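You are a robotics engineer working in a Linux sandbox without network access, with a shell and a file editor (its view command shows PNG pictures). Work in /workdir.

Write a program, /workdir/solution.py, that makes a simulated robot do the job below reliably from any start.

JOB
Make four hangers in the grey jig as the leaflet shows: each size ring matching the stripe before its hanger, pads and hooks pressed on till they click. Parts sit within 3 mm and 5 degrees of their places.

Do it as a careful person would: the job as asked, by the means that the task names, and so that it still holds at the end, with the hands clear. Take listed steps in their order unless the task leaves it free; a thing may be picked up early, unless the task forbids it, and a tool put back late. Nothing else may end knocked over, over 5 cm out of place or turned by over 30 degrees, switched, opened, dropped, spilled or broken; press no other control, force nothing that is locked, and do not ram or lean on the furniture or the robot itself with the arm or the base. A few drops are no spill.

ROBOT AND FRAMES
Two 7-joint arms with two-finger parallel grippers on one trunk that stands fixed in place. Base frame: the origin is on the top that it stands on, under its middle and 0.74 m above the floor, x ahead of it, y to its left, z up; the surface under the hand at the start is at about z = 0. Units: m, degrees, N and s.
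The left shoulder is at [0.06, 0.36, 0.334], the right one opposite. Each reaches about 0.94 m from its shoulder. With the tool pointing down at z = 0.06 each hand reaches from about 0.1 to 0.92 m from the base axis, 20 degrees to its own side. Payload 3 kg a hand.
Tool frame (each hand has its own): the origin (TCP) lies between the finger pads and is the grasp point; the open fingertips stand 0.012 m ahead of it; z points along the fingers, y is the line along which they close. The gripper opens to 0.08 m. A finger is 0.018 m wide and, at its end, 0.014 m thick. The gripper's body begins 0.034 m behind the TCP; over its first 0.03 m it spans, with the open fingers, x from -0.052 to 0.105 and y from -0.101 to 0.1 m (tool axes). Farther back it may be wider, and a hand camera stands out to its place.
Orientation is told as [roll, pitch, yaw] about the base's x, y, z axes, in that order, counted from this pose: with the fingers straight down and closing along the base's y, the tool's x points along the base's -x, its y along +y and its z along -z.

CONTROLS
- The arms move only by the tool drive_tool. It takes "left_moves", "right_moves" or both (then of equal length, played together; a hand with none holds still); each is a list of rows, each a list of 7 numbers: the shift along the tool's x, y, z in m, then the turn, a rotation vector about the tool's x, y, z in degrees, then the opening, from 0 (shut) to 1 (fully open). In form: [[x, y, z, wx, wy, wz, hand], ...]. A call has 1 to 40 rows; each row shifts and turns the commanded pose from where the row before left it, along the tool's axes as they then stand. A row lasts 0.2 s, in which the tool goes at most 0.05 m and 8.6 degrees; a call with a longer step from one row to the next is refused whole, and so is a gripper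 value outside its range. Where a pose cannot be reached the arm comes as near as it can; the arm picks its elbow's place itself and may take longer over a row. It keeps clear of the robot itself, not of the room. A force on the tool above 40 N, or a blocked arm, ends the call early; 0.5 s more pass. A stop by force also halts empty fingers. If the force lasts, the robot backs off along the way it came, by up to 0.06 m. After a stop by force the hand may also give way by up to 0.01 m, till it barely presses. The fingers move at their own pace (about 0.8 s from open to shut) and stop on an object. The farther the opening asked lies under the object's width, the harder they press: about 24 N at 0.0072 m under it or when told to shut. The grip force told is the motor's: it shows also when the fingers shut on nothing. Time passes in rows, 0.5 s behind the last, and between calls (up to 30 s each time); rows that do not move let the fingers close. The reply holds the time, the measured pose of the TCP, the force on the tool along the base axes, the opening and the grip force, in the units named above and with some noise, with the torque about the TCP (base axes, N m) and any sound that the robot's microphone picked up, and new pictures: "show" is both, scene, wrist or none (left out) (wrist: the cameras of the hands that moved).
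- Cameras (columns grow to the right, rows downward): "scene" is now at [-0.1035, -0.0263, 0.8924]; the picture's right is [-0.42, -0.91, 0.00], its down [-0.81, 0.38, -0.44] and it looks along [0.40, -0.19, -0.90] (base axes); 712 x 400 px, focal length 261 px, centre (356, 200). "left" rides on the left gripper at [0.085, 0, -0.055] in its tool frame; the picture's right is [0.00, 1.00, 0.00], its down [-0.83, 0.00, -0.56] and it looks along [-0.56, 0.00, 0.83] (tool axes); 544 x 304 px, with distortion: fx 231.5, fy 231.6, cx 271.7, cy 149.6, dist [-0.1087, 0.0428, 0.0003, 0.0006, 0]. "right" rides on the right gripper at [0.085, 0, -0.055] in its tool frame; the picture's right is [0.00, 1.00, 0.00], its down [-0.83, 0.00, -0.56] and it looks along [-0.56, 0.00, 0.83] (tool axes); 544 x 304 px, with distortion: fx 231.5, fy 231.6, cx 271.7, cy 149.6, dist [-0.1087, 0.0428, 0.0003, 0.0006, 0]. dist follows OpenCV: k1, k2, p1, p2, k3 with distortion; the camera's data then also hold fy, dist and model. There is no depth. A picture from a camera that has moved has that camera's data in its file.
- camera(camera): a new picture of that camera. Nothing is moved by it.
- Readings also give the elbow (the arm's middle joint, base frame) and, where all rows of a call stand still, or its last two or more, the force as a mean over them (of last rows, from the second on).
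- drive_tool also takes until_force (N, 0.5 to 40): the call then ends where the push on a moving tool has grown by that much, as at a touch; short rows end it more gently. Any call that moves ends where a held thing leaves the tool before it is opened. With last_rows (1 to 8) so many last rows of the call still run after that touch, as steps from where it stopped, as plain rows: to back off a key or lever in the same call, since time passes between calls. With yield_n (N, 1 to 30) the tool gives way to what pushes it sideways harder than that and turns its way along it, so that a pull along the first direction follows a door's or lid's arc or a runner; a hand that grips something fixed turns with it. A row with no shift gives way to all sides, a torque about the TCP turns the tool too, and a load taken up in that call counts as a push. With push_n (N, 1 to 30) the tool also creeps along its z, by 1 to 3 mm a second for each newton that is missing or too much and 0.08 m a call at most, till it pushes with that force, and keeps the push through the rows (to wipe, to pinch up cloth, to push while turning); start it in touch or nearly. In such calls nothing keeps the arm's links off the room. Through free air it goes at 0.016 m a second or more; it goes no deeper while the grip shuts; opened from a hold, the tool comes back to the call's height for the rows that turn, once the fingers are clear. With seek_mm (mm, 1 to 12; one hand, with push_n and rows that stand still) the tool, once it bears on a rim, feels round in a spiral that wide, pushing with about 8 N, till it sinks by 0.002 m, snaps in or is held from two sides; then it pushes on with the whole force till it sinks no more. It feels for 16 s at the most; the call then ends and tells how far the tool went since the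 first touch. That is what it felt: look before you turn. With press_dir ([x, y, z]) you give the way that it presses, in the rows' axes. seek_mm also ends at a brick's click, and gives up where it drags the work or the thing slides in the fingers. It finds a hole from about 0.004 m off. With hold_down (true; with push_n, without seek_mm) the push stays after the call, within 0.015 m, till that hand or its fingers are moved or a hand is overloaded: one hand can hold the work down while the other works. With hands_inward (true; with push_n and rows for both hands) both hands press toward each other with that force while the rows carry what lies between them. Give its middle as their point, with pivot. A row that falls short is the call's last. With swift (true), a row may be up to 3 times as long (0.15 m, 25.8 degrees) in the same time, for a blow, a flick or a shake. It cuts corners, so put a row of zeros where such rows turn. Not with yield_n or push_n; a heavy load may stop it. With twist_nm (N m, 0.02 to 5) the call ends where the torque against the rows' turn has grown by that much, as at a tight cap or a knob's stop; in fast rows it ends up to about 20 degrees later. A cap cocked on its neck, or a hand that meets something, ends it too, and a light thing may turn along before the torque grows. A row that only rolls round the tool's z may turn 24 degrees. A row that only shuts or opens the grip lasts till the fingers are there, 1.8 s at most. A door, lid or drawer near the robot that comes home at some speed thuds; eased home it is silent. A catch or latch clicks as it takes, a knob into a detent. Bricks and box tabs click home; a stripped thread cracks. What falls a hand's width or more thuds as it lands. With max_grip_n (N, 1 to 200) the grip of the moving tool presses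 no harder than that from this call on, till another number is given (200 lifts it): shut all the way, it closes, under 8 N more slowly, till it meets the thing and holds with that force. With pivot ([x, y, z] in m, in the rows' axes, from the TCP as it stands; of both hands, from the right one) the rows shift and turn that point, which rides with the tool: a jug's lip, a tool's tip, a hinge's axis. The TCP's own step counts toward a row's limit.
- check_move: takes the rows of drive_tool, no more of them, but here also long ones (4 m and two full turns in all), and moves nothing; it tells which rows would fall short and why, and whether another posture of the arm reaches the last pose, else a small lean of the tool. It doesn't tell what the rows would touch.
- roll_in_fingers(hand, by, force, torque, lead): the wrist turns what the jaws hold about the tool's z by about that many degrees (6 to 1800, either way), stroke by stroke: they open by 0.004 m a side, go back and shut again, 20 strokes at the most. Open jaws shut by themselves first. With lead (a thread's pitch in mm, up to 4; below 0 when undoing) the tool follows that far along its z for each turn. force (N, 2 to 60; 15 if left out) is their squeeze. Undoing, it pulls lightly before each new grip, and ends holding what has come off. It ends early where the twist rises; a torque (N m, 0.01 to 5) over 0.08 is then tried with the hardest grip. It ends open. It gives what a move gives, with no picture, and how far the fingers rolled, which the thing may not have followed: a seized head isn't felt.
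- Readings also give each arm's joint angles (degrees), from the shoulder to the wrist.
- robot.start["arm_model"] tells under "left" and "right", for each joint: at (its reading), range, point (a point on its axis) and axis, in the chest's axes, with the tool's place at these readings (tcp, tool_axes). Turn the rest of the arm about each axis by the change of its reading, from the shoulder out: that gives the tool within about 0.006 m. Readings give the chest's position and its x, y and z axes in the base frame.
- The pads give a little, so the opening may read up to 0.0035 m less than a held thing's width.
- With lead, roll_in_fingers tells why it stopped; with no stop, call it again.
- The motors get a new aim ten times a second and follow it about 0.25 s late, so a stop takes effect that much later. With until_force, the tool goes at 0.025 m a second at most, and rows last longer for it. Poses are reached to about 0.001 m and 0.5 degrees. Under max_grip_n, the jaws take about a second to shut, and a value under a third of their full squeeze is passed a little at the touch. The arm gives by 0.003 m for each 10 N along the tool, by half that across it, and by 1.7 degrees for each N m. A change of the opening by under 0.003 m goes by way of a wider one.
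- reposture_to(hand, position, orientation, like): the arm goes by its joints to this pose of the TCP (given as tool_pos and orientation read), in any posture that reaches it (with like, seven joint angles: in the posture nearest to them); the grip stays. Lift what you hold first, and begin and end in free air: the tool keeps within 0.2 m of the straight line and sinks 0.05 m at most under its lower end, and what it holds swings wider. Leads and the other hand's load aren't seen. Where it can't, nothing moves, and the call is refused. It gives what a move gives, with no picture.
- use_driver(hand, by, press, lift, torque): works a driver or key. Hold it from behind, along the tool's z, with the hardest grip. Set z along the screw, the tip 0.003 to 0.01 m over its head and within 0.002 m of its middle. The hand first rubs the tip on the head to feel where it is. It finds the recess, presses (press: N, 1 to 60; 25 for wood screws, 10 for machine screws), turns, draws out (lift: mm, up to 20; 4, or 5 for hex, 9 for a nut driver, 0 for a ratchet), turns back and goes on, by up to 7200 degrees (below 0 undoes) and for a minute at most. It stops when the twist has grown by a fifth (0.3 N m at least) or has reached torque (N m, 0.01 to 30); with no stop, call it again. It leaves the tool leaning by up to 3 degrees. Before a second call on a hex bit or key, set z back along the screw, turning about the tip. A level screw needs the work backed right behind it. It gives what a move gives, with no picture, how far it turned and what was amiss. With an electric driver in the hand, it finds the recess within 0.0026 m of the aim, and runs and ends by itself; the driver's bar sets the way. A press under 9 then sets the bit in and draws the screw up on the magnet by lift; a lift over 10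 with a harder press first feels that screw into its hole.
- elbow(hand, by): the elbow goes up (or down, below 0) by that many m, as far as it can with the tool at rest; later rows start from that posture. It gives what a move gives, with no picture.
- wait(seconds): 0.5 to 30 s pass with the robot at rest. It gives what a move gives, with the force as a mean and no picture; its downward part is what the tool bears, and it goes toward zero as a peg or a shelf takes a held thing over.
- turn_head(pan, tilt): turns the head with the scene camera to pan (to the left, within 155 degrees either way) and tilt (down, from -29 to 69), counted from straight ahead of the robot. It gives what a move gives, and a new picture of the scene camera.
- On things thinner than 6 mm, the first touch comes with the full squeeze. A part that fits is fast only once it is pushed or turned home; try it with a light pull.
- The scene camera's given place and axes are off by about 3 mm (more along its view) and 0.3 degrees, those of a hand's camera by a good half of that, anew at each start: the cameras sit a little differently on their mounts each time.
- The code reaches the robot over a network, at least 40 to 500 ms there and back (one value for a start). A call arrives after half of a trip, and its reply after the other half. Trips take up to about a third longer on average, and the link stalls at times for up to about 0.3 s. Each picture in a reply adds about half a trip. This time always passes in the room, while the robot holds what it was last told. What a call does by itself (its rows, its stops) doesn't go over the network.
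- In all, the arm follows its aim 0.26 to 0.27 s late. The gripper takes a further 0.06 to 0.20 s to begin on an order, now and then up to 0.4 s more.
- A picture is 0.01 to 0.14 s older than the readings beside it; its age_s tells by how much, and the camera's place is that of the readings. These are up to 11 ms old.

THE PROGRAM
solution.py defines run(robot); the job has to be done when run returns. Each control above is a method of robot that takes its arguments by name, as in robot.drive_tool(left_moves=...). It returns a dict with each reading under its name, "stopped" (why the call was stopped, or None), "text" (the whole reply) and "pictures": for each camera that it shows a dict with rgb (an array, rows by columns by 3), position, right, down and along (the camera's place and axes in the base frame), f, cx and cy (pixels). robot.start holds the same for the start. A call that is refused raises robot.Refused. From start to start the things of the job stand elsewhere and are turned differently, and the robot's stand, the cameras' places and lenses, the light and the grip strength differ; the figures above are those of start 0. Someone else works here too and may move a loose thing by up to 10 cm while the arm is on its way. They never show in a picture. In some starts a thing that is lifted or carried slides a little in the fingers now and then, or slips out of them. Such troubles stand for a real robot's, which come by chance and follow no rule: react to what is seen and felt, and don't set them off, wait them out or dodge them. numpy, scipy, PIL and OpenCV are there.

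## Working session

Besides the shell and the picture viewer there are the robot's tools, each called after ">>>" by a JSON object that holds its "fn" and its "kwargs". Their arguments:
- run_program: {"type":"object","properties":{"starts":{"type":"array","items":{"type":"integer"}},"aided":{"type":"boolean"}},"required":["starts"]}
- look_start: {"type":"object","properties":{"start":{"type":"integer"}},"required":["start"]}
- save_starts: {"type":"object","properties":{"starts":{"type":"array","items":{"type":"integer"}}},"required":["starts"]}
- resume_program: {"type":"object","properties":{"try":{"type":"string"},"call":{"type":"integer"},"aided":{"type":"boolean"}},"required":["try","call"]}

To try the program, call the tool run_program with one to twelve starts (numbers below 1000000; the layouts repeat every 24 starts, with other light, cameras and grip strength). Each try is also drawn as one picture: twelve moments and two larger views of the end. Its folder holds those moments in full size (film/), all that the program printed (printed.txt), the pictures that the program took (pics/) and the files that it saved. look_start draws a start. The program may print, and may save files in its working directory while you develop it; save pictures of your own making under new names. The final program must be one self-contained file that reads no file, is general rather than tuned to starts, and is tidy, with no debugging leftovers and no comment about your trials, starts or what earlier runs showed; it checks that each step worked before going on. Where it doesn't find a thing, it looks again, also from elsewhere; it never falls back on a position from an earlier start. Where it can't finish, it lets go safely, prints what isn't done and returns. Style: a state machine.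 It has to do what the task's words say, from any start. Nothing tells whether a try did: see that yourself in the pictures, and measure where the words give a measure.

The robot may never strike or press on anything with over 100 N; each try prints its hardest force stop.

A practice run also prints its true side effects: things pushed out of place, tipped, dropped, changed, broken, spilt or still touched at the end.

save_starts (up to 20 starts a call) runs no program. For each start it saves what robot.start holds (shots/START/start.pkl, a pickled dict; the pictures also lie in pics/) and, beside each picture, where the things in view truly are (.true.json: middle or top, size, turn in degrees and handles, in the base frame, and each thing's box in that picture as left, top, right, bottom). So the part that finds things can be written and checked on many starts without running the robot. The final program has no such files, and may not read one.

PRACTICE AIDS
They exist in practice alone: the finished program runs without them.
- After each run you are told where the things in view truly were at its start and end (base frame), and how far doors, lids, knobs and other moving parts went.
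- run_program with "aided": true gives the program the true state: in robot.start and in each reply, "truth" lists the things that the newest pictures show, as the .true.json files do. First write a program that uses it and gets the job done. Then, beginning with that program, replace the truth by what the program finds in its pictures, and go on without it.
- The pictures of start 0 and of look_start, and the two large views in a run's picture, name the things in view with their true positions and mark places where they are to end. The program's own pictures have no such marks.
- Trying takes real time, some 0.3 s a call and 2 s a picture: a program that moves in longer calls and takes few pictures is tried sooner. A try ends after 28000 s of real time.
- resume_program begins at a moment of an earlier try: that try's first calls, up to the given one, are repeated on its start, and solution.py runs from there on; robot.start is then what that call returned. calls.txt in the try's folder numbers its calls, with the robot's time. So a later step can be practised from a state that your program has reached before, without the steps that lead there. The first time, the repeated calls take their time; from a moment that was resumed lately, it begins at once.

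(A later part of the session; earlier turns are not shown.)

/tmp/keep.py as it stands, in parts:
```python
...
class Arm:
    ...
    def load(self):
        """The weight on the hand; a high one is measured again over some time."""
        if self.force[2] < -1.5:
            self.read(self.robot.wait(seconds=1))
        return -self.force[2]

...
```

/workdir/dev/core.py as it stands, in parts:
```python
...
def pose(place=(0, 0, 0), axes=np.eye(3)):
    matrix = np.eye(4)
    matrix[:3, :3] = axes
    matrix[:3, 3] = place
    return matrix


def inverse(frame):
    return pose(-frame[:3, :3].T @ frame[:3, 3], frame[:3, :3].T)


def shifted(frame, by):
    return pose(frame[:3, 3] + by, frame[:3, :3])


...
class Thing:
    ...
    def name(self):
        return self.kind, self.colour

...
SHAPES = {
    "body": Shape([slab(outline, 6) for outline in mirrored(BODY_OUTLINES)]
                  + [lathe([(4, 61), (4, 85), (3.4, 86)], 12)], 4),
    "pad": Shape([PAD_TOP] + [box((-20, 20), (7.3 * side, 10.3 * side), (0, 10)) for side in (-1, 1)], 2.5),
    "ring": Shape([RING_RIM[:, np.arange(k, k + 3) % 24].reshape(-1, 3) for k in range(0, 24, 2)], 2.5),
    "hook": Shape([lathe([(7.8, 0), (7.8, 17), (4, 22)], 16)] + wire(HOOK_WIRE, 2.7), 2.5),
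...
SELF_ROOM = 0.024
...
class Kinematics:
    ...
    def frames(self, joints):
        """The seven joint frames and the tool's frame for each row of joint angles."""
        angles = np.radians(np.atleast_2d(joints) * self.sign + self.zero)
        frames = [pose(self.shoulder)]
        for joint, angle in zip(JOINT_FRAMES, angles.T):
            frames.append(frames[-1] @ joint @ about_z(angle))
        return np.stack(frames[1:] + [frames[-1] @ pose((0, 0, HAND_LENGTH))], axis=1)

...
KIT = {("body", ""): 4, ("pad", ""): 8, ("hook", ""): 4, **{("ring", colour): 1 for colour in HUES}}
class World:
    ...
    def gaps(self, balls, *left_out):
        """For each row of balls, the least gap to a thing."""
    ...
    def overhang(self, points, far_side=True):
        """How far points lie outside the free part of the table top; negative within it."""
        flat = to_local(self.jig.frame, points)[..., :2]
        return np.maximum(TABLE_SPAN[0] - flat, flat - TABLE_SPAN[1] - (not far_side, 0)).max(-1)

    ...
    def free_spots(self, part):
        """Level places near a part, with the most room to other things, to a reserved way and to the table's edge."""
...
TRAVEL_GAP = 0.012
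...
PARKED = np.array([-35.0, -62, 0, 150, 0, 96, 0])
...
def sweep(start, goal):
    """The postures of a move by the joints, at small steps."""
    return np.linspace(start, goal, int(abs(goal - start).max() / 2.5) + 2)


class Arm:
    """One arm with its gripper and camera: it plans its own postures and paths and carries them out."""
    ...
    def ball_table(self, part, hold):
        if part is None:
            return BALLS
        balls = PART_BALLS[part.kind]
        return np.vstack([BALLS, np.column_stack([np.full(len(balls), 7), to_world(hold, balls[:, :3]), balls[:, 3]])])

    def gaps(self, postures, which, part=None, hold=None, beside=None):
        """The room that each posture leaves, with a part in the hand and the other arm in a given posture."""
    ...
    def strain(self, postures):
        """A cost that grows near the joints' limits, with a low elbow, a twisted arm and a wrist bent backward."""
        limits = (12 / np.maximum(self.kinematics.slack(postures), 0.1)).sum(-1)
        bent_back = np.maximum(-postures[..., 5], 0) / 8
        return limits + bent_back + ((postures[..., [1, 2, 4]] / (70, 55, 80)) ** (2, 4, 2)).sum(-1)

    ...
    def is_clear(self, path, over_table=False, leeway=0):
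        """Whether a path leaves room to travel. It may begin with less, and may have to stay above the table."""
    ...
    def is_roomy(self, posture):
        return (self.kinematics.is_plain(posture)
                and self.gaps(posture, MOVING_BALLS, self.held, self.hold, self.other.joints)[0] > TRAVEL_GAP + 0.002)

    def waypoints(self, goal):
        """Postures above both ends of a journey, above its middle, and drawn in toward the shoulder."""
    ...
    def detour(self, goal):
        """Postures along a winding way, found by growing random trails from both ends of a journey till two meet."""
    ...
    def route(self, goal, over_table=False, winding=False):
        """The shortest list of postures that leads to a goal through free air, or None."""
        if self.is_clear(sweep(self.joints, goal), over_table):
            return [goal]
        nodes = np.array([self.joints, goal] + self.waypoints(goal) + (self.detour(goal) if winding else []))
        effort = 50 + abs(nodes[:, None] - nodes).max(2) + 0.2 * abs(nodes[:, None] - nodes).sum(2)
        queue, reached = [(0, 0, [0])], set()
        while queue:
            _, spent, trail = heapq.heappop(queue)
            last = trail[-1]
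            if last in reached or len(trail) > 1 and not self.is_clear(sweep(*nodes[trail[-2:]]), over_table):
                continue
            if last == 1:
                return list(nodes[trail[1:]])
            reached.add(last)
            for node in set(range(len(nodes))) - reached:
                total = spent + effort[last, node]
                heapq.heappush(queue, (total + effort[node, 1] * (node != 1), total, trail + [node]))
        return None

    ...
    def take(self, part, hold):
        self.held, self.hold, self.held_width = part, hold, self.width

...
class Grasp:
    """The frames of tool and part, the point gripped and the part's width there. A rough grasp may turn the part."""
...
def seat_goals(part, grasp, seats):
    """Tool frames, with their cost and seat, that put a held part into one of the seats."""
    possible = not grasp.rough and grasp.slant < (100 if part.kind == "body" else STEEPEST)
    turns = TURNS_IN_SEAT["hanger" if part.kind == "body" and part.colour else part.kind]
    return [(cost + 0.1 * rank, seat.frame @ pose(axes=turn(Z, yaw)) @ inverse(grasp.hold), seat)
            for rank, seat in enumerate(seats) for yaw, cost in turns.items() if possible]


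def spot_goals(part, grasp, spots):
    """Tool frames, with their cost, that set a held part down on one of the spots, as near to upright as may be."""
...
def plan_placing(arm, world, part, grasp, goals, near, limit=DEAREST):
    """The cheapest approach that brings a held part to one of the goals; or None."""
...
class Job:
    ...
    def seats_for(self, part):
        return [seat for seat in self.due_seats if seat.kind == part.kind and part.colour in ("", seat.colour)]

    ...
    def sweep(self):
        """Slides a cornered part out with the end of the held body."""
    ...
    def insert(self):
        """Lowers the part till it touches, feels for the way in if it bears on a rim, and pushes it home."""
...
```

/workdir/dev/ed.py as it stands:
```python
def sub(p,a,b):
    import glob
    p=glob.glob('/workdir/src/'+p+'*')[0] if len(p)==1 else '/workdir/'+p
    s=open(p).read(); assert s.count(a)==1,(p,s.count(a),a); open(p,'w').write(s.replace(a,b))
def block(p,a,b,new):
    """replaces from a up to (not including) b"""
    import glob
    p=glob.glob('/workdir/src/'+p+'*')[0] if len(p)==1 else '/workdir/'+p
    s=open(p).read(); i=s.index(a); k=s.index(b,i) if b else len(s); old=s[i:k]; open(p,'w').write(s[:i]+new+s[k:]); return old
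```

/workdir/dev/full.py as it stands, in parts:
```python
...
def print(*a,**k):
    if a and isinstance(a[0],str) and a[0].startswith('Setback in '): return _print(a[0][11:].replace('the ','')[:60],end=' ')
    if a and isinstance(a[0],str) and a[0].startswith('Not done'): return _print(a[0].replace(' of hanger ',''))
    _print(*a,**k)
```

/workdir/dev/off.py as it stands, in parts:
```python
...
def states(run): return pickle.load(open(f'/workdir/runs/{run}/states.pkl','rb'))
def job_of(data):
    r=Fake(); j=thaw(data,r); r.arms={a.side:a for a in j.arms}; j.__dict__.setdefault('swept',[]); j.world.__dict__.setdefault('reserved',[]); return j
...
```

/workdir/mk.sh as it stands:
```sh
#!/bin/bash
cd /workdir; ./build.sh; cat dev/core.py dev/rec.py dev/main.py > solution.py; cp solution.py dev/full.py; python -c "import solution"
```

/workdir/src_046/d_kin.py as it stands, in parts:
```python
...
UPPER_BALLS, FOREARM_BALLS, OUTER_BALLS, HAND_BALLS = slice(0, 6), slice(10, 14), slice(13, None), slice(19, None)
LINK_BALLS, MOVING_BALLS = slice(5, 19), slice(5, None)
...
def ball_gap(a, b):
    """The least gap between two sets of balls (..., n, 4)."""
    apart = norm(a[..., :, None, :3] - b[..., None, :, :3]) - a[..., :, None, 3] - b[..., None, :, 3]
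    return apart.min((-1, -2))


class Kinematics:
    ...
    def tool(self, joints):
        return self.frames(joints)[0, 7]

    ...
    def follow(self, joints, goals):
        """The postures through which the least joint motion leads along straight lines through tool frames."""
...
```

View /workdir/v/a.png

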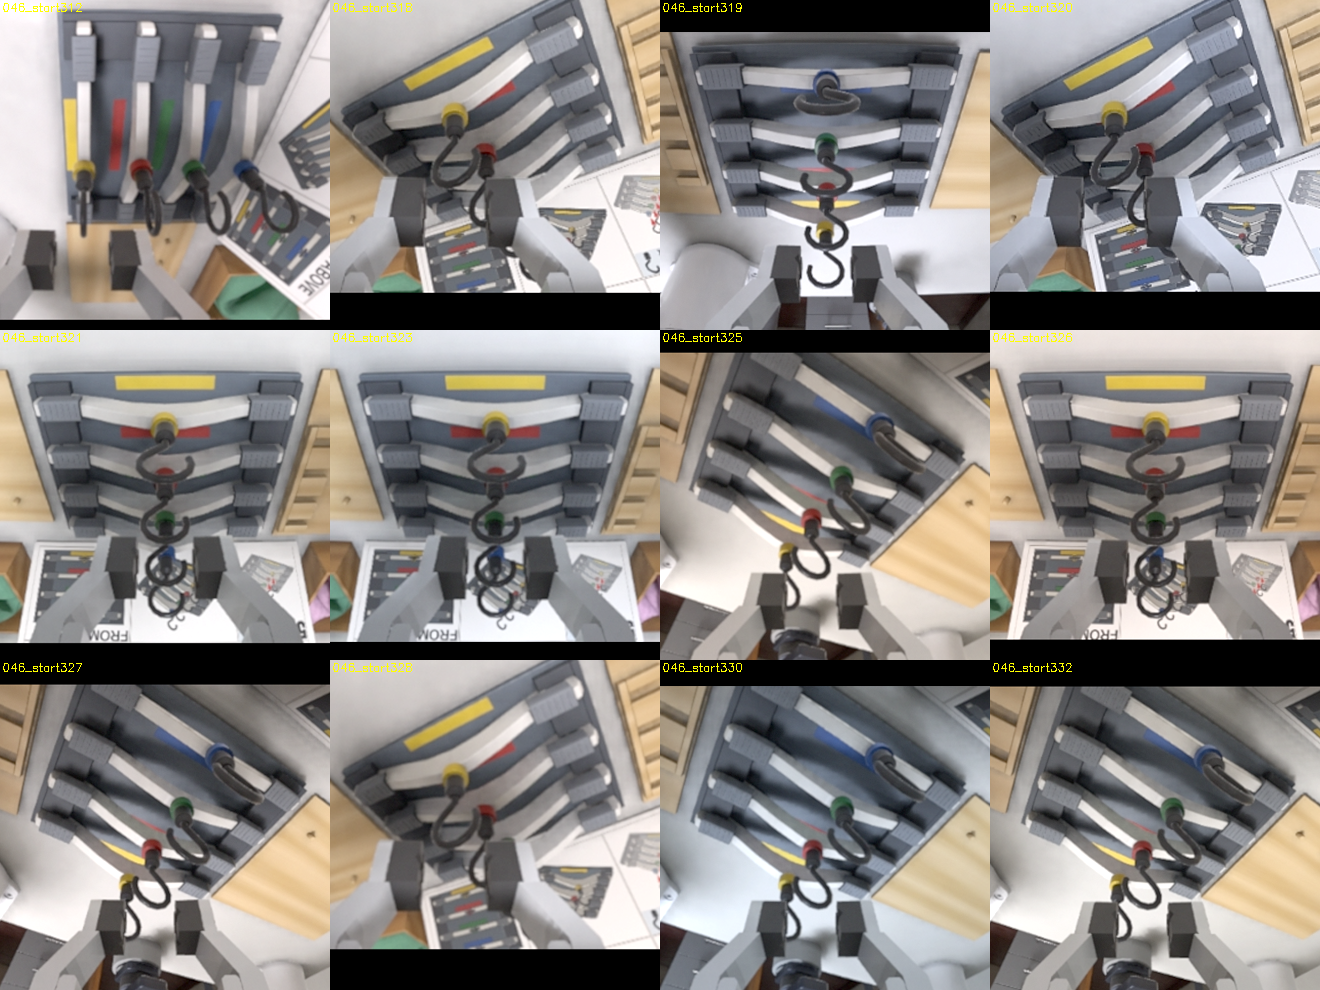

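View /workdir/runs/046_start318/film.png

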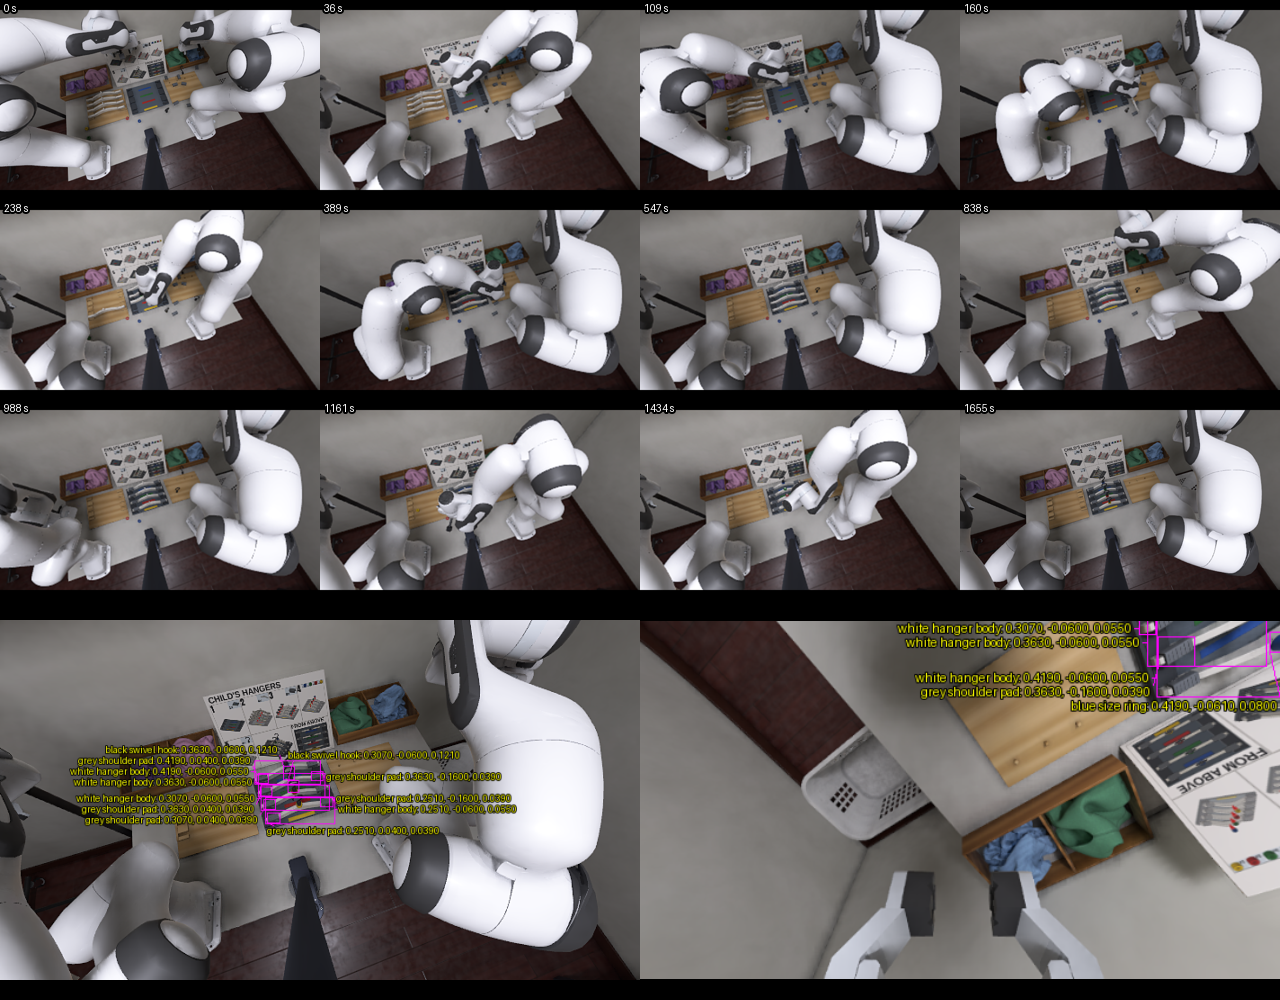

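```bash
cd /workdir; awk '{printf "%s:%d:%s ",$1,$2,substr($4,1,3); if(NF>4) printf "[%s] ",$5}' runs/046_start318/calls.txt | tr ' ' '\n' | sed -n 440,640p | tr '\n' ' '; grep -c "no free path" runs/03[5-9]*/printed.txt runs/04*/printed.txt | grep -v ":0"
```

```text
440:861:dri 441:861:che 442:864:dri 443:864:cam 444:867:dri 445:868:dri 446:870:dri 447:871:dri 448:874:rep 449:875:rep 450:875:che 451:879:dri 452:881:dri 453:884:dri 454:885:dri 455:887:dri 456:888:rep 457:890:rep 458:890:cam 459:893:rep 460:893:cam 461:897:rep 462:899:rep 463:903:rep 464:905:rep 465:906:dri 466:906:che 467:910:dri 468:910:cam 469:912:dri 470:914:dri 471:916:dri 472:917:dri 473:919:rep 474:921:rep 475:926:rep 476:930:rep 477:930:che 478:932:dri 479:933:dri 480:937:dri 481:938:dri 482:939:dri 483:942:rep 484:945:rep 485:945:cam 486:949:rep 487:951:rep 488:953:rep 489:955:rep 490:955:cam 491:959:rep 492:962:rep 493:963:dri 494:963:che 495:966:dri 496:966:cam 497:969:dri 498:970:dri 499:972:dri 500:974:dri 501:981:wai 502:987:wai 503:993:wai 504:1000:wai 505:1006:wai 506:1013:wai 507:1021:wai 508:1028:wai 509:1035:wai 510:1043:wai 511:1049:wai 512:1056:wai 513:1062:wai 514:1070:wai 515:1078:wai 516:1086:wai 517:1093:wai 518:1102:wai 519:1109:wai 520:1117:wai 521:1123:rep 522:1125:rep 523:1127:rep 524:1129:rep 525:1129:che 526:1131:dri 527:1132:dri 528:1135:dri 529:1137:dri 530:1138:dri 531:1141:rep 532:1142:rep 533:1144:rep 534:1146:rep 535:1146:cam 536:1149:rep 537:1149:cam 538:1152:rep 539:1152:cam 540:1159:rep 541:1160:dri 542:1160:che 543:1164:dri 544:1164:cam 545:1167:dri 546:1168:dri 547:1170:dri 548:1172:dri 549:1174:rep 550:1175:cam 551:1175:che 552:1177:dri 553:1178:dri 554:1182:dri 555:1183:dri 556:1184:dri 557:1184:cam 558:1188:rep 559:1190:rep 560:1192:rep 561:1192:cam 562:1196:rep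 563:1198:rep 564:1201:rep 565:1201:cam 566:1209:cam 567:1211:rep 568:1213:rep 569:1216:rep 570:1216:cam 571:1220:rep 572:1223:rep 573:1224:dri 574:1224:che 575:1225:dri 576:1225:cam 577:1228:dri 578:1229:dri 579:1231:dri 580:1232:dri 581:1236:rep 582:1239:rep 583:1241:rep 584:1243:rep 585:1245:rep 586:1246:rep 587:1246:che 588:1248:dri 589:1249:dri 590:1253:dri 591:1254:dri 592:1256:dri 593:1256:cam 594:1258:rep 595:1260:rep 596:1260:cam 597:1262:rep 598:1262:cam 599:1268:rep 600:1270:rep 601:1272:rep 602:1276:rep 603:1277:dri 604:1277:che 605:1280:dri 606:1280:cam 607:1283:dri 608:1284:dri 609:1286:dri 610:1287:dri 611:1289:rep 612:1292:rep 613:1292:che 614:1294:dri 615:1294:dri 616:1299:dri 617:1300:dri 618:1302:dri 619:1302:cam 620:1303:rep 621:1304:cam 622:1306:rep 623:1307:cam 624:1312:rep 625:1313:cam 626:1315:rep 627:1316:dri 628:1316:che 629:1319:dri 630:1319:cam 631:1322:dri 632:1323:dri 633:1325:dri 634:1326:dri 635:1328:rep 636:1330:rep 637:1330:che 638:1332:dri 639:1333:dri 640:1337:dri runs/035_start74/printed.txt:1
runs/035_start77/printed.txt:1
runs/037_start98/printed.txt:1
runs/038_start104/printed.txt:1
runs/039_start242/printed.txt:1
runs/039_start243/printed.txt:7
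runs/039_start244/printed.txt:1
runs/039_start262/printed.txt:1
runs/041_start270/printed.txt:1
runs/041_start275/printed.txt:1
runs/042_start120/printed.txt:1
runs/043_start129/printed.txt:1
runs/044_start122/printed.txt:1
runs/044_start123/printed.txt:1
runs/044_start136/printed.txt:1
runs/044_start138/printed.txt:1
runs/046_start318/printed.txt:21
runs/046_start332/printed.txt:1
```

```bash
cd /workdir; python - <<'EOF'
import glob,os,json
r='runs/046_start318'
calls=[l.split() for l in open(r+'/calls.txt') if l[0].isdigit()]
cams=[];n=0
for c in calls:
    if c[3]!='check_move': n+=1
    if c[3]=='camera': cams.append((int(c[0]),n))
F=sorted((f for f in glob.glob(r+'/pics/*.png') if '/000_' not in f),key=lambda f:int(os.path.basename(f).split('_')[0]))
for (c,n),f in zip(cams,F):
    if 480<c<570: print(c,n,os.path.basename(f),int(os.path.basename(f).split('_')[0])-n,json.load(open(f[:-4]+'.json'))['position'],json.load(open(f[:-4]+'.json'))['along'])
EOF
ls -d runs/*start6 runs/*start30 runs/*start54 runs/*start78 runs/*start102 runs/*start126 2>/dev/null
cp solution.py /tmp/keep.py; cat > solution.py <<'EOF'
def run(robot):
    r = robot.wait(seconds=0.5)
    for k in r:
        if k.startswith(("left", "right_j")):
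            print(k, r[k])
EOF
```

```text
485 450 541_left.png 91 [0.2974, 0.4024, 0.1843] [-0.3546, -0.0016, -0.9351]
490 455 546_left.png 91 [0.2302, 0.4694, 0.1847] [0.0044, -0.356, -0.9345]
496 460 552_left.png 92 [0.2245, 0.384, 0.1516] [-0.0577, -0.1602, -0.9854]
535 498 594_right.png 96 [0.06, 0.0436, 0.163] [0.5629, 0.0009, -0.8266]
537 500 596_right.png 96 [0.1677, -0.062, 0.1632] [-0.0016, 0.5592, -0.829]
539 502 598_right.png 96 [0.2744, 0.044, 0.1637] [-0.5604, -0.0012, -0.8282]
544 506 604_right.png 98 [0.0968, 0.0929, 0.1055] [0.4641, -0.3143, -0.8281]
550 512 610_right.png 98 [0.3456, -0.0181, 0.1992] [0.4855, -0.2838, -0.8269]
557 518 617_right.png 99 [0.3454, -0.0183, 0.1983] [0.4879, -0.2863, -0.8246]
561 522 621_left.png 99 [0.182, 0.5349, 0.1844] [-0.1758, -0.3103, -0.9343]
565 526 625_left.png 99 [0.2071, 0.4439, 0.1843] [-0.3055, 0.175, -0.936]
566 527 626_left.png 99 [0.207, 0.4439, 0.1843] [-0.305, 0.1749, -0.9362]
runs/013_start6
runs/022_start6
runs/026_start6
runs/028_start6
runs/029_start30
runs/030_start30
runs/031_start30
runs/032_start30
runs/033_start54
runs/037_start102
runs/038_start102
```

>>> {"fn": "resume_program", "kwargs": {"try": "046_start318", "call": 500, "aided": true}}

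```text
start 318: the program ran to its end; ended at 977 s after 1 calls; force stops 0; side effects: coat yellow is still touched; picture: runs/047_start318/film.png
truly, at the start (base frame, m): white hanger body middle [0.302, 0.245, 0.051], turned -90.0 degrees; yellow size ring middle [0.231, 0.403, 0.006], turned -44.0 degrees; white hanger body middle [0.346, 0.245, 0.051], turned -90.0 degrees; red size ring middle [0.213, 0.121, 0.011], turned -85.0 degrees; white hanger body middle [0.39, 0.245, 0.051], turned -90.0 degrees; green size ring middle [0.163, 0.395, 0.006], turned 68.0 degrees; white hanger body middle [0.434, 0.245, 0.051], turned -90.0 degrees; blue size ring middle [0.168, 0.045, 0.006], turned -14.0 degrees; grey shoulder pad middle [0.348, -0.369, 0.017], turned 61.0 degrees; grey shoulder pad middle [0.465, -0.54, 0.009], turned -20.0 degrees; grey shoulder pad middle [0.168, -0.34, 0.009], turned 83.0 degrees; grey shoulder pad middle [0.213, -0.25, 0.012], turned 102.0 degrees; black swivel hook middle [0.174, -0.162, 0.035], turned -72.0 degrees; grey shoulder pad middle [0.444, -0.254, 0.016], turned -8.0 degrees; grey shoulder pad middle [0.362, -0.299, 0.017], turned 92.0 degrees; grey shoulder pad middle [0.42, -0.355, 0.017], turned -3.0 degrees
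truly, at the end (base frame, m): white hanger body middle [0.251, -0.06, 0.055], turned -90.0 degrees; white hanger body middle [0.307, -0.06, 0.055], turned -90.0 degrees; red size ring middle [0.213, 0.12, 0.011], turned -85.0 degrees; white hanger body middle [0.363, -0.059, 0.055], turned -90.0 degrees; white hanger body middle [0.419, -0.06, 0.055], turned -90.0 degrees; blue size ring middle [0.168, 0.045, 0.006], turned -14.0 degrees; grey shoulder pad middle [0.419, 0.04, 0.04], turned 90.0 degrees; grey shoulder pad middle [0.363, 0.041, 0.039], turned -90.0 degrees; black swivel hook middle [0.193, -0.402, 0.035], turned -120.0 degrees; grey shoulder pad middle [0.251, -0.16, 0.039], turned 90.0 degrees; grey shoulder pad middle [0.307, 0.04, 0.039], turned 91.0 degrees; black swivel hook middle [0.299, -0.291, 0.043], turned -90.0 degrees; grey shoulder pad middle [0.251, 0.039, 0.04], turned -90.0 degrees; grey shoulder pad middle [0.363, -0.159, 0.039], turned 90.0 degrees; black swivel hook middle [0.218, -0.555, 0.035], turned -49.0 degrees; grey shoulder pad middle [0.42, -0.16, 0.039], turned 90.0 degrees
left_tool_pos [0.2319, 0.4047, 0.1025]
left_orientation [-0.4, 44.1, 68.1]
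left_wrist_force [-0.4, -1.0, 0.0]
left_mean force [-0.09, -0.16, 0.13]
left_moment [0.01, 0.0, 0.02]
left_width 0.0196
left_gripper_force 22.3
left_joint angles [-64.2, -8.4, 31.9, 171.0, 32.4, 59.9, 6.5]
left_elbow [0.1095, 0.3604, 0.6584]
right_joint angles [-35.2, -62.0, 0.1, 150.0, 0.1, 96.0, -0.2]
```

```bash
cd /workdir; cat src_046/[a-z]_*.py > solution.py; cmp solution.py runs/046_start332/solution.py && echo restored
```

```text
restored
```

```bash
cd /workdir/dev; export OMP_NUM_THREADS=1 OPENBLAS_NUM_THREADS=1; cat ../src/d_kin.py; cat > /tmp/t.py <<'EOF'
import sys; sys.path.insert(0,'/workdir/dev')
from off import *
def up(j):
    w=j.world
    w.__dict__.setdefault('kit',Counter(KIT)); w.__dict__.setdefault('body_shapes',{'':SHAPES['body']})
    cols={}
    for s in j.seats:
        if s.name[0]=='ring': cols[s.label[-1]]=s.name[1]
    for s in j.seats: s.kind,s.colour=s.name[0],cols[s.label[-1]]; del s.name
    return j
def make():
    for k,n,d in states('038_start102'):
        if n=='choose':
            j=up(job_of(d))
            if sum(bool(s.part) for s in j.seats)==12: break
    a,b=j.arms; b.joints=PARKED.copy(); a.joints=np.array([-64.2, -8.4, 31.9, 171.0, 32.4, 59.9, 6.5]); a.tool=a.kinematics.tool(a.joints)
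    p=[p for p in j.world.parts if p.name==('ring','yellow')][0]
    p.frame=pose(a.tool[:3,3]-.017*Z); a.width=.0196; a.take(p,inverse(a.tool)@p.frame)
    return j,a,b,p
if __name__=='__main__':
    j,a,b,p=make()
    def parts(q):
        balls=a.kinematics.balls(q,a.ball_table(p,a.hold)); other=b.kinematics.balls(PARKED)
        return np.array([j.world.gaps(balls[:,MOVING_BALLS],p), ball_gap(balls, other) - 2 * SELF_ROOM,ball_gap(balls[:, UPPER_BALLS], balls[:, OUTER_BALLS]) - 1.5 * SELF_ROOM,ball_gap(balls[:, FOREARM_BALLS], balls[:, HAND_BALLS]) + TRAVEL_GAP]).T
    print(a.tool[:3,3],parts(a.joints))
    print(len(a.waypoints(PARKED)))
    t=time.time(); print(a.route(PARKED), a.route(PARKED,winding=True),time.time()-t)
    for by in (.03*X,.06*X,.05*Z,.05*(X+Z)):
        path=a.kinematics.follow(a.joints,[shifted(a.tool,by)]); print(by,None if path is None else (path[-1],parts(path[-1]),a.strain(path[-1]),a.is_roomy(path[-1]),a.is_clear(sweep(a.joints,path[-1]))))
EOF
python /tmp/t.py
```

```text
# ------------------------------------------------------------------------------------------------ arm kinematics

UPPER_ARM, ELBOW_OFFSET, FOREARM, WRIST_OFFSET, HAND_LENGTH = 0.316, 0.0825, 0.384, 0.088, 0.207
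JOINT_FRAMES = [pose(), pose(axes=turn(X, -90)), pose((0, -UPPER_ARM, 0), turn(X, 90)),
                pose((ELBOW_OFFSET, 0, 0), turn(X, 90)), pose((-ELBOW_OFFSET, FOREARM, 0), turn(X, -90)),
                pose(axes=turn(X, 90)), pose((WRIST_OFFSET, 0, 0), turn(X, 90))]

# Balls that cover the links: joint frame (7 is the tool's), x, y, z, radius.
BALLS = np.array(
    [(0, 0, -0.07, 0, 0.06), (1, 0, 0, 0.07, 0.06), (1, 0, 0, 0, 0.06), (1, 0, -0.07, 0.04, 0.058),
     (1, 0, -0.14, 0, 0.06), (2, 0, 0, -0.1, 0.06), (2, 0.03, 0.04, -0.04, 0.055), (3, 0, 0, -0.055, 0.056),
     (3, 0, 0, 0.055, 0.056), (3, -0.06, 0.06, 0.02, 0.058),
     (4, 0, 0, -0.26, 0.058), (4, 0, 0.02, -0.2, 0.055), (4, 0, 0.075, -0.14, 0.036), (4, 0, 0.085, -0.08, 0.038),
     (4, 0, 0.075, 0, 0.055), (5, 0, 0, 0, 0.055), (5, 0.088, 0.03, 0, 0.054), (5, 0.088, -0.03, 0, 0.05),
     (7, 0, 0, -0.13, 0.048), (7, 0, 0.07, -0.13, 0.03), (7, 0, -0.07, -0.13, 0.03), (7, 0.092, 0, -0.068, 0.023),
     (7, -0.038, 0, -0.066, 0.026)]
    + [(7, 0, y, z, 0.03) for y in np.linspace(-0.082, 0.082, 6) for z in (-0.057, -0.098)]
    + [(7, 0, y, -0.006, 0.022) for y in np.linspace(-0.045, 0.045, 5)])
UPPER_BALLS, FOREARM_BALLS, OUTER_BALLS, HAND_BALLS = slice(0, 6), slice(10, 14), slice(13, None), slice(19, None)
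LINK_BALLS, MOVING_BALLS = slice(5, 19), slice(5, None)


def about_z(angles):
    frames = np.tile(np.eye(4), (len(angles), 1, 1))
    frames[:, 0, 0] = frames[:, 1, 1] = np.cos(angles)
    frames[:, 1, 0] = np.sin(angles)
    frames[:, 0, 1] = -np.sin(angles)
    return frames


def ball_gap(a, b):
    """The least gap between two sets of balls (..., n, 4)."""
    apart = norm(a[..., :, None, :3] - b[..., None, :, :3]) - a[..., :, None, 3] - b[..., None, :, 3]
    return apart.min((-1, -2))


class Kinematics:
    """Forward and inverse kinematics of one arm, in the degrees of its joint readings."""

    def __init__(self, side, start):
        model = start["arm_model"][side]
        mirror = -1 if side == "left" else 1
        self.shoulder = np.add(model["point"][0], start["chest position"])
        self.low, self.high = np.array(model["range"], float).T
        self.sign = np.array([mirror, 1, mirror, -1, mirror, -1, mirror])
        self.zero = np.array([0, 0, 0, 0, 0, 180, 180])

    def frames(self, joints):
        """The seven joint frames and the tool's frame for each row of joint angles."""
        angles = np.radians(np.atleast_2d(joints) * self.sign + self.zero)
        frames = [pose(self.shoulder)]
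        for joint, angle in zip(JOINT_FRAMES, angles.T):
            frames.append(frames[-1] @ joint @ about_z(angle))
        return np.stack(frames[1:] + [frames[-1] @ pose((0, 0, HAND_LENGTH))], axis=1)

    def tool(self, joints):
        return self.frames(joints)[0, 7]

    def balls(self, joints, table=BALLS):
        frames = self.frames(joints)[:, table[:, 0].astype(int)]
        centres = np.einsum("nkij,kj->nki", frames[..., :3, :3], table[:, 1:4]) + frames[..., :3, 3]
        return np.concatenate([centres, np.broadcast_to(table[:, 4:], centres.shape[:2] + (1,))], axis=2)

    def slack(self, joints):
        return np.minimum(joints - self.low, self.high - joints)

    def is_plain(self, joints):
        """Which postures are off the joints' limits, with the upper arm not far round, far back or much twisted."""
        return ((self.slack(joints).min(-1) > 2.5) & (joints[..., 0] < 130) & (joints[..., 1] > -70)
                & (abs(joints[..., 2]) < 78))

    def postures(self, tool):
        """The plain postures that reach a tool frame, at small steps of the last joint."""
        last = np.radians(np.arange(self.low[6], self.high[6], 2.0) * self.sign[6] + self.zero[6])
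        wrist = tool @ pose((0, 0, -HAND_LENGTH)) @ about_z(-last) @ inverse(JOINT_FRAMES[6])
        back = np.einsum("nji,nj->ni", wrist[:, :3, :3], self.shoulder - wrist[:, :3, 3])
        upper, fore = np.hypot(UPPER_ARM, ELBOW_OFFSET), np.hypot(FOREARM, ELBOW_OFFSET)
        found = []
        with np.errstate(invalid="ignore", divide="ignore"):
            inner = np.arccos((upper ** 2 + fore ** 2 - norm(back) ** 2) / (2 * upper * fore))
            q4 = inner - np.pi - np.arctan(ELBOW_OFFSET / UPPER_ARM) - np.arctan(ELBOW_OFFSET / FOREARM)
            side = ELBOW_OFFSET * (1 - np.cos(q4)) - UPPER_ARM * np.sin(q4)
            along = ELBOW_OFFSET * np.sin(q4) - UPPER_ARM * np.cos(q4) - FOREARM
            twist = np.arcsin(back[:, 2] / side)
            for q5 in (twist, np.pi - twist):
                q6 = np.arctan2(along, side * np.cos(q5)) - np.arctan2(back[:, 1], back[:, 0])
                lower = (JOINT_FRAMES[3] @ about_z(q4) @ JOINT_FRAMES[4] @ about_z(q5) @ JOINT_FRAMES[5] @ about_z(q6))
                axes = wrist[:, :3, :3] @ lower[:, :3, :3].transpose(0, 2, 1)
                for way in (1, -1):
                    q1 = np.arctan2(way * axes[:, 1, 2], way * axes[:, 0, 2])
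                    q3 = np.arctan2(way * axes[:, 2, 1], -way * axes[:, 2, 0])
                    found.append(np.column_stack([q1, way * np.arccos(axes[:, 2, 2]), q3, q4, q5, q6, last]))
        joints = (np.degrees(np.vstack(found)) - self.zero) * self.sign
        joints = joints[np.isfinite(joints).all(1)]
        joints = (joints - self.low) % 360 + self.low
        return joints[self.is_plain(joints)]

    def follow(self, joints, goals):
        """The postures through which the least joint motion leads along straight lines through tool frames."""
        path = [joints]
        for goal in goals:
            start = self.tool(path[-1])
            shift, rotation = goal[:3, 3] - start[:3, 3], spin_of(goal[:3, :3] @ start[:3, :3].T)
            count = int(max(norm(shift) / 0.02, norm(rotation) / 0.1)) + 1
            for share in list(np.arange(1, count + 1) / count) + [1.0, 1.0]:
                path.append(self.step_toward(path[-1], blend(start, goal, share)))
            if norm(self.tool(path[-1])[:3, 3] - goal[:3, 3]) > 0.001:
                return None

    def step_toward(self, joints, aim):
        """The posture after the least joint motion toward a near tool frame. A joint halts at its limit."""
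        frames = self.frames(joints)[0]
        axes, here = frames[:7, :3, 2], frames[7]
        jacobian = np.hstack([np.cross(axes, here[:3, 3] - frames[:7, :3, 3]), axes]).T
        error = np.concatenate([aim[:3, 3] - here[:3, 3], spin_of(aim[:3, :3] @ here[:3, :3].T)])
        for _ in range(2):
            change = jacobian.T @ np.linalg.solve(jacobian @ jacobian.T + 1e-5 * np.eye(6), error)
            moved = joints + np.degrees(change) * self.sign
            halted = self.slack(moved) < np.minimum(self.slack(joints), 3)
            if not halted.any():
                break
            jacobian[:, halted.argmax()] = 0
        return moved


[0.232 0.405 0.102] [[0.018 0.367 0.048 0.134]]
13
None [array([-74.19 , -12.934,  15.283, 169.849,  20.553,  76.807, -12.595]), array([-35., -62.,   0., 150.,   0.,  96.,   0.])] 0.28476405143737793
[0.03 0.   0.  ] (array([-63.239,  -4.614,  33.338, 166.94 ,  32.786,  59.309,   9.572]), array([[-0.012,  0.381,  0.065,  0.132]]), np.float64(2.6761366394893846), np.False_, np.False_)
[0.06 0.   0.  ] (array([-62.402,  -0.774,  34.49 , 162.753,  32.481,  58.756,  12.786]), array([[-0.042,  0.395,  0.081,  0.129]]), np.float64(2.0544651422939637), np.False_, np.False_)
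[0.   0.   0.05] (array([-71.133, -24.689,  39.544, 170.587,  35.899,  76.278,   4.401]), array([[0.018, 0.308, 0.011, 0.131]]), np.float64(4.8113055577868975), np.False_, np.False_)
[0.05 0.   0.05] (array([-61.553, -14.686,  32.853, 164.147,  34.208,  71.453,  12.07 ]), array([[-0.032,  0.345,  0.059,  0.126]]), np.float64(2.2426242923673256), np.False_, np.False_)
```

```bash
cd /workdir/dev; export OMP_NUM_THREADS=1 OPENBLAS_NUM_THREADS=1; cp /tmp/t.py /tmp/mk318.py; cat > /tmp/t2.py <<'EOF'
import sys; sys.path.insert(0,'/tmp')
from mk318 import *
j,a,b,p=make(); j.part=p
g=Grasp(0,a.tool,p.frame,p.middle,.022,False)
G=[]
for goals in [seat_goals(p,g,j.seats_for(p))]*3+[spot_goals(p,g,j.world.free_spots(p))]*6:
    pl=plan_placing(a,j.world,p,g,goals,a.joints)
    if pl: G.append(pl.posture); a.barred.append(pl.posture)
pickle.dump(G,open('/tmp/G.pkl','wb'))
for q in G:
    t=time.time(); r=a.route(q) or a.route(q,winding=True); t1=time.time()-t
    print(np.round(q),r and len(r),round(t1,1))
EOF
python /tmp/t2.py
```

```text
[ 31.   5.  30. 149.  96.  31.  40.] 4 2.6
[ 19.  10.  36. 142.  60.  45.  42.] None 3.9
[ 68.   9. -14. 141.  66.  52.  39.] None 4.2
[-35.   1.  27. 161.  48.  54.  19.] 4 2.6
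[ -6.   1.  -2. 161.  48.  55.  19.] 4 3.3
[-33.   5.  24. 161.  43.  39.  21.] None 3.7
[ -4.   5.  -3. 161.  46.  41.  19.] None 3.4
[-27.   9.  27. 150.  14.  64.  13.] None 3.6
[-42.  11.  41. 150.  11.  63.  16.] None 3.6
```

```bash
cd /workdir/dev; export OMP_NUM_THREADS=1 OPENBLAS_NUM_THREADS=1; cat > /tmp/t2.py <<'EOF'
import sys; sys.path.insert(0,'/tmp')
from mk318 import *
j,a,b,p=make(); G=pickle.load(open('/tmp/G.pkl','rb'))
old=Arm.detour
def A(self,goal): return old(self,goal) or old(self,PARKED)
def B(self,goal):
    random = np.random.default_rng(0)
    found=[]
    for end in (self.joints,goal):
        trails=[[end]]
        for _ in range(600):
            trail = trails[random.integers(len(trails))]
            step = trail[-1] + random.normal(0, random.uniform(4, 20), 7)
            if self.is_roomy(step) and self.is_clear(sweep(trail[-1], step)):
                trails.append(trail + [step])
                if self.is_clear(sweep(step,PARKED)): found+=trails[-1][1:]; break
    return found
for f in (A,B):
    Arm.detour=f
    out=[]
    for q in G:
        t=time.time(); r=a.route(q,winding=True); out.append((r and len(r),round(time.time()-t,1), r and round(max(j.world.overhang(a.kinematics.frames(sweep(u,v))[:,7,:3,3]).max() for u,v in zip([a.joints]+r,r)),2)))
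    print(f.__name__,out)
EOF
python /tmp/t2.py
```

```text
A [(4, 2.5, np.float64(0.17)), (3, 3.9, np.float64(-0.04)), (3, 4.2, np.float64(-0.04)), (4, 2.5, np.float64(0.04)), (4, 3.2, np.float64(-0.01)), (4, 3.6, np.float64(-0.04)), (4, 3.5, np.float64(-0.04)), (4, 3.6, np.float64(-0.04)), (4, 3.7, np.float64(-0.03))]
B [(3, 1.0, np.float64(0.05)), (3, 1.1, np.float64(0.05)), (3, 1.1, np.float64(0.05)), (4, 0.8, np.float64(0.05)), (4, 1.1, np.float64(0.05)), (4, 0.9, np.float64(0.05)), (4, 1.2, np.float64(0.05)), (4, 0.9, np.float64(0.05)), (4, 0.9, np.float64(0.05))]
```

```bash
cd /workdir/dev; export OMP_NUM_THREADS=1 OPENBLAS_NUM_THREADS=1; cat > /tmp/e.py <<'EOF'
import sys; sys.path.insert(0,'/workdir/dev')
from ed import *
sub('m','        nodes = np.array([self.joints, goal] + self.waypoints(goal) + (self.detour(goal) if winding else []))\n',
'        bends = (self.detour(goal) or self.detour(PARKED)) if winding else []\n        nodes = np.array([self.joints, goal] + self.waypoints(goal) + bends)\n')
EOF
python /tmp/e.py; cd ..; ./mk.sh; cd dev; python lint.py; cd ..; rm -rf src_048; cp -r src src_048; cp dev/core.py solution.py; python -c "import solution"; head -22 solution.py
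```

```text
unused []
lines 2561 >120: 0 >128: [] 120
['                print(f"Setback in {state.__name__}: {trouble}")', '        print("Not done: " + ", ".join(undone) if undone else "All four hangers are made.")']
"""Makes four child's hangers in the jig: bodies, then shoulder pads, size rings and hooks.

Parts are found by fitting their shapes to the hand cameras' pictures. Grasps, postures and paths are planned
against a model of the station. A state machine (class Job, at the end) carries out and checks each step.
"""
import copy
import heapq
import itertools
from collections import Counter
from contextlib import suppress
from dataclasses import dataclass, field, replace
from functools import cached_property, lru_cache

import cv2
import numpy as np
from scipy.optimize import least_squares
from scipy.spatial import ConvexHull
from scipy.spatial.transform import Rotation

# ---------------------------------------------------------------------------------------------------- geometry

MM = 0.001
```

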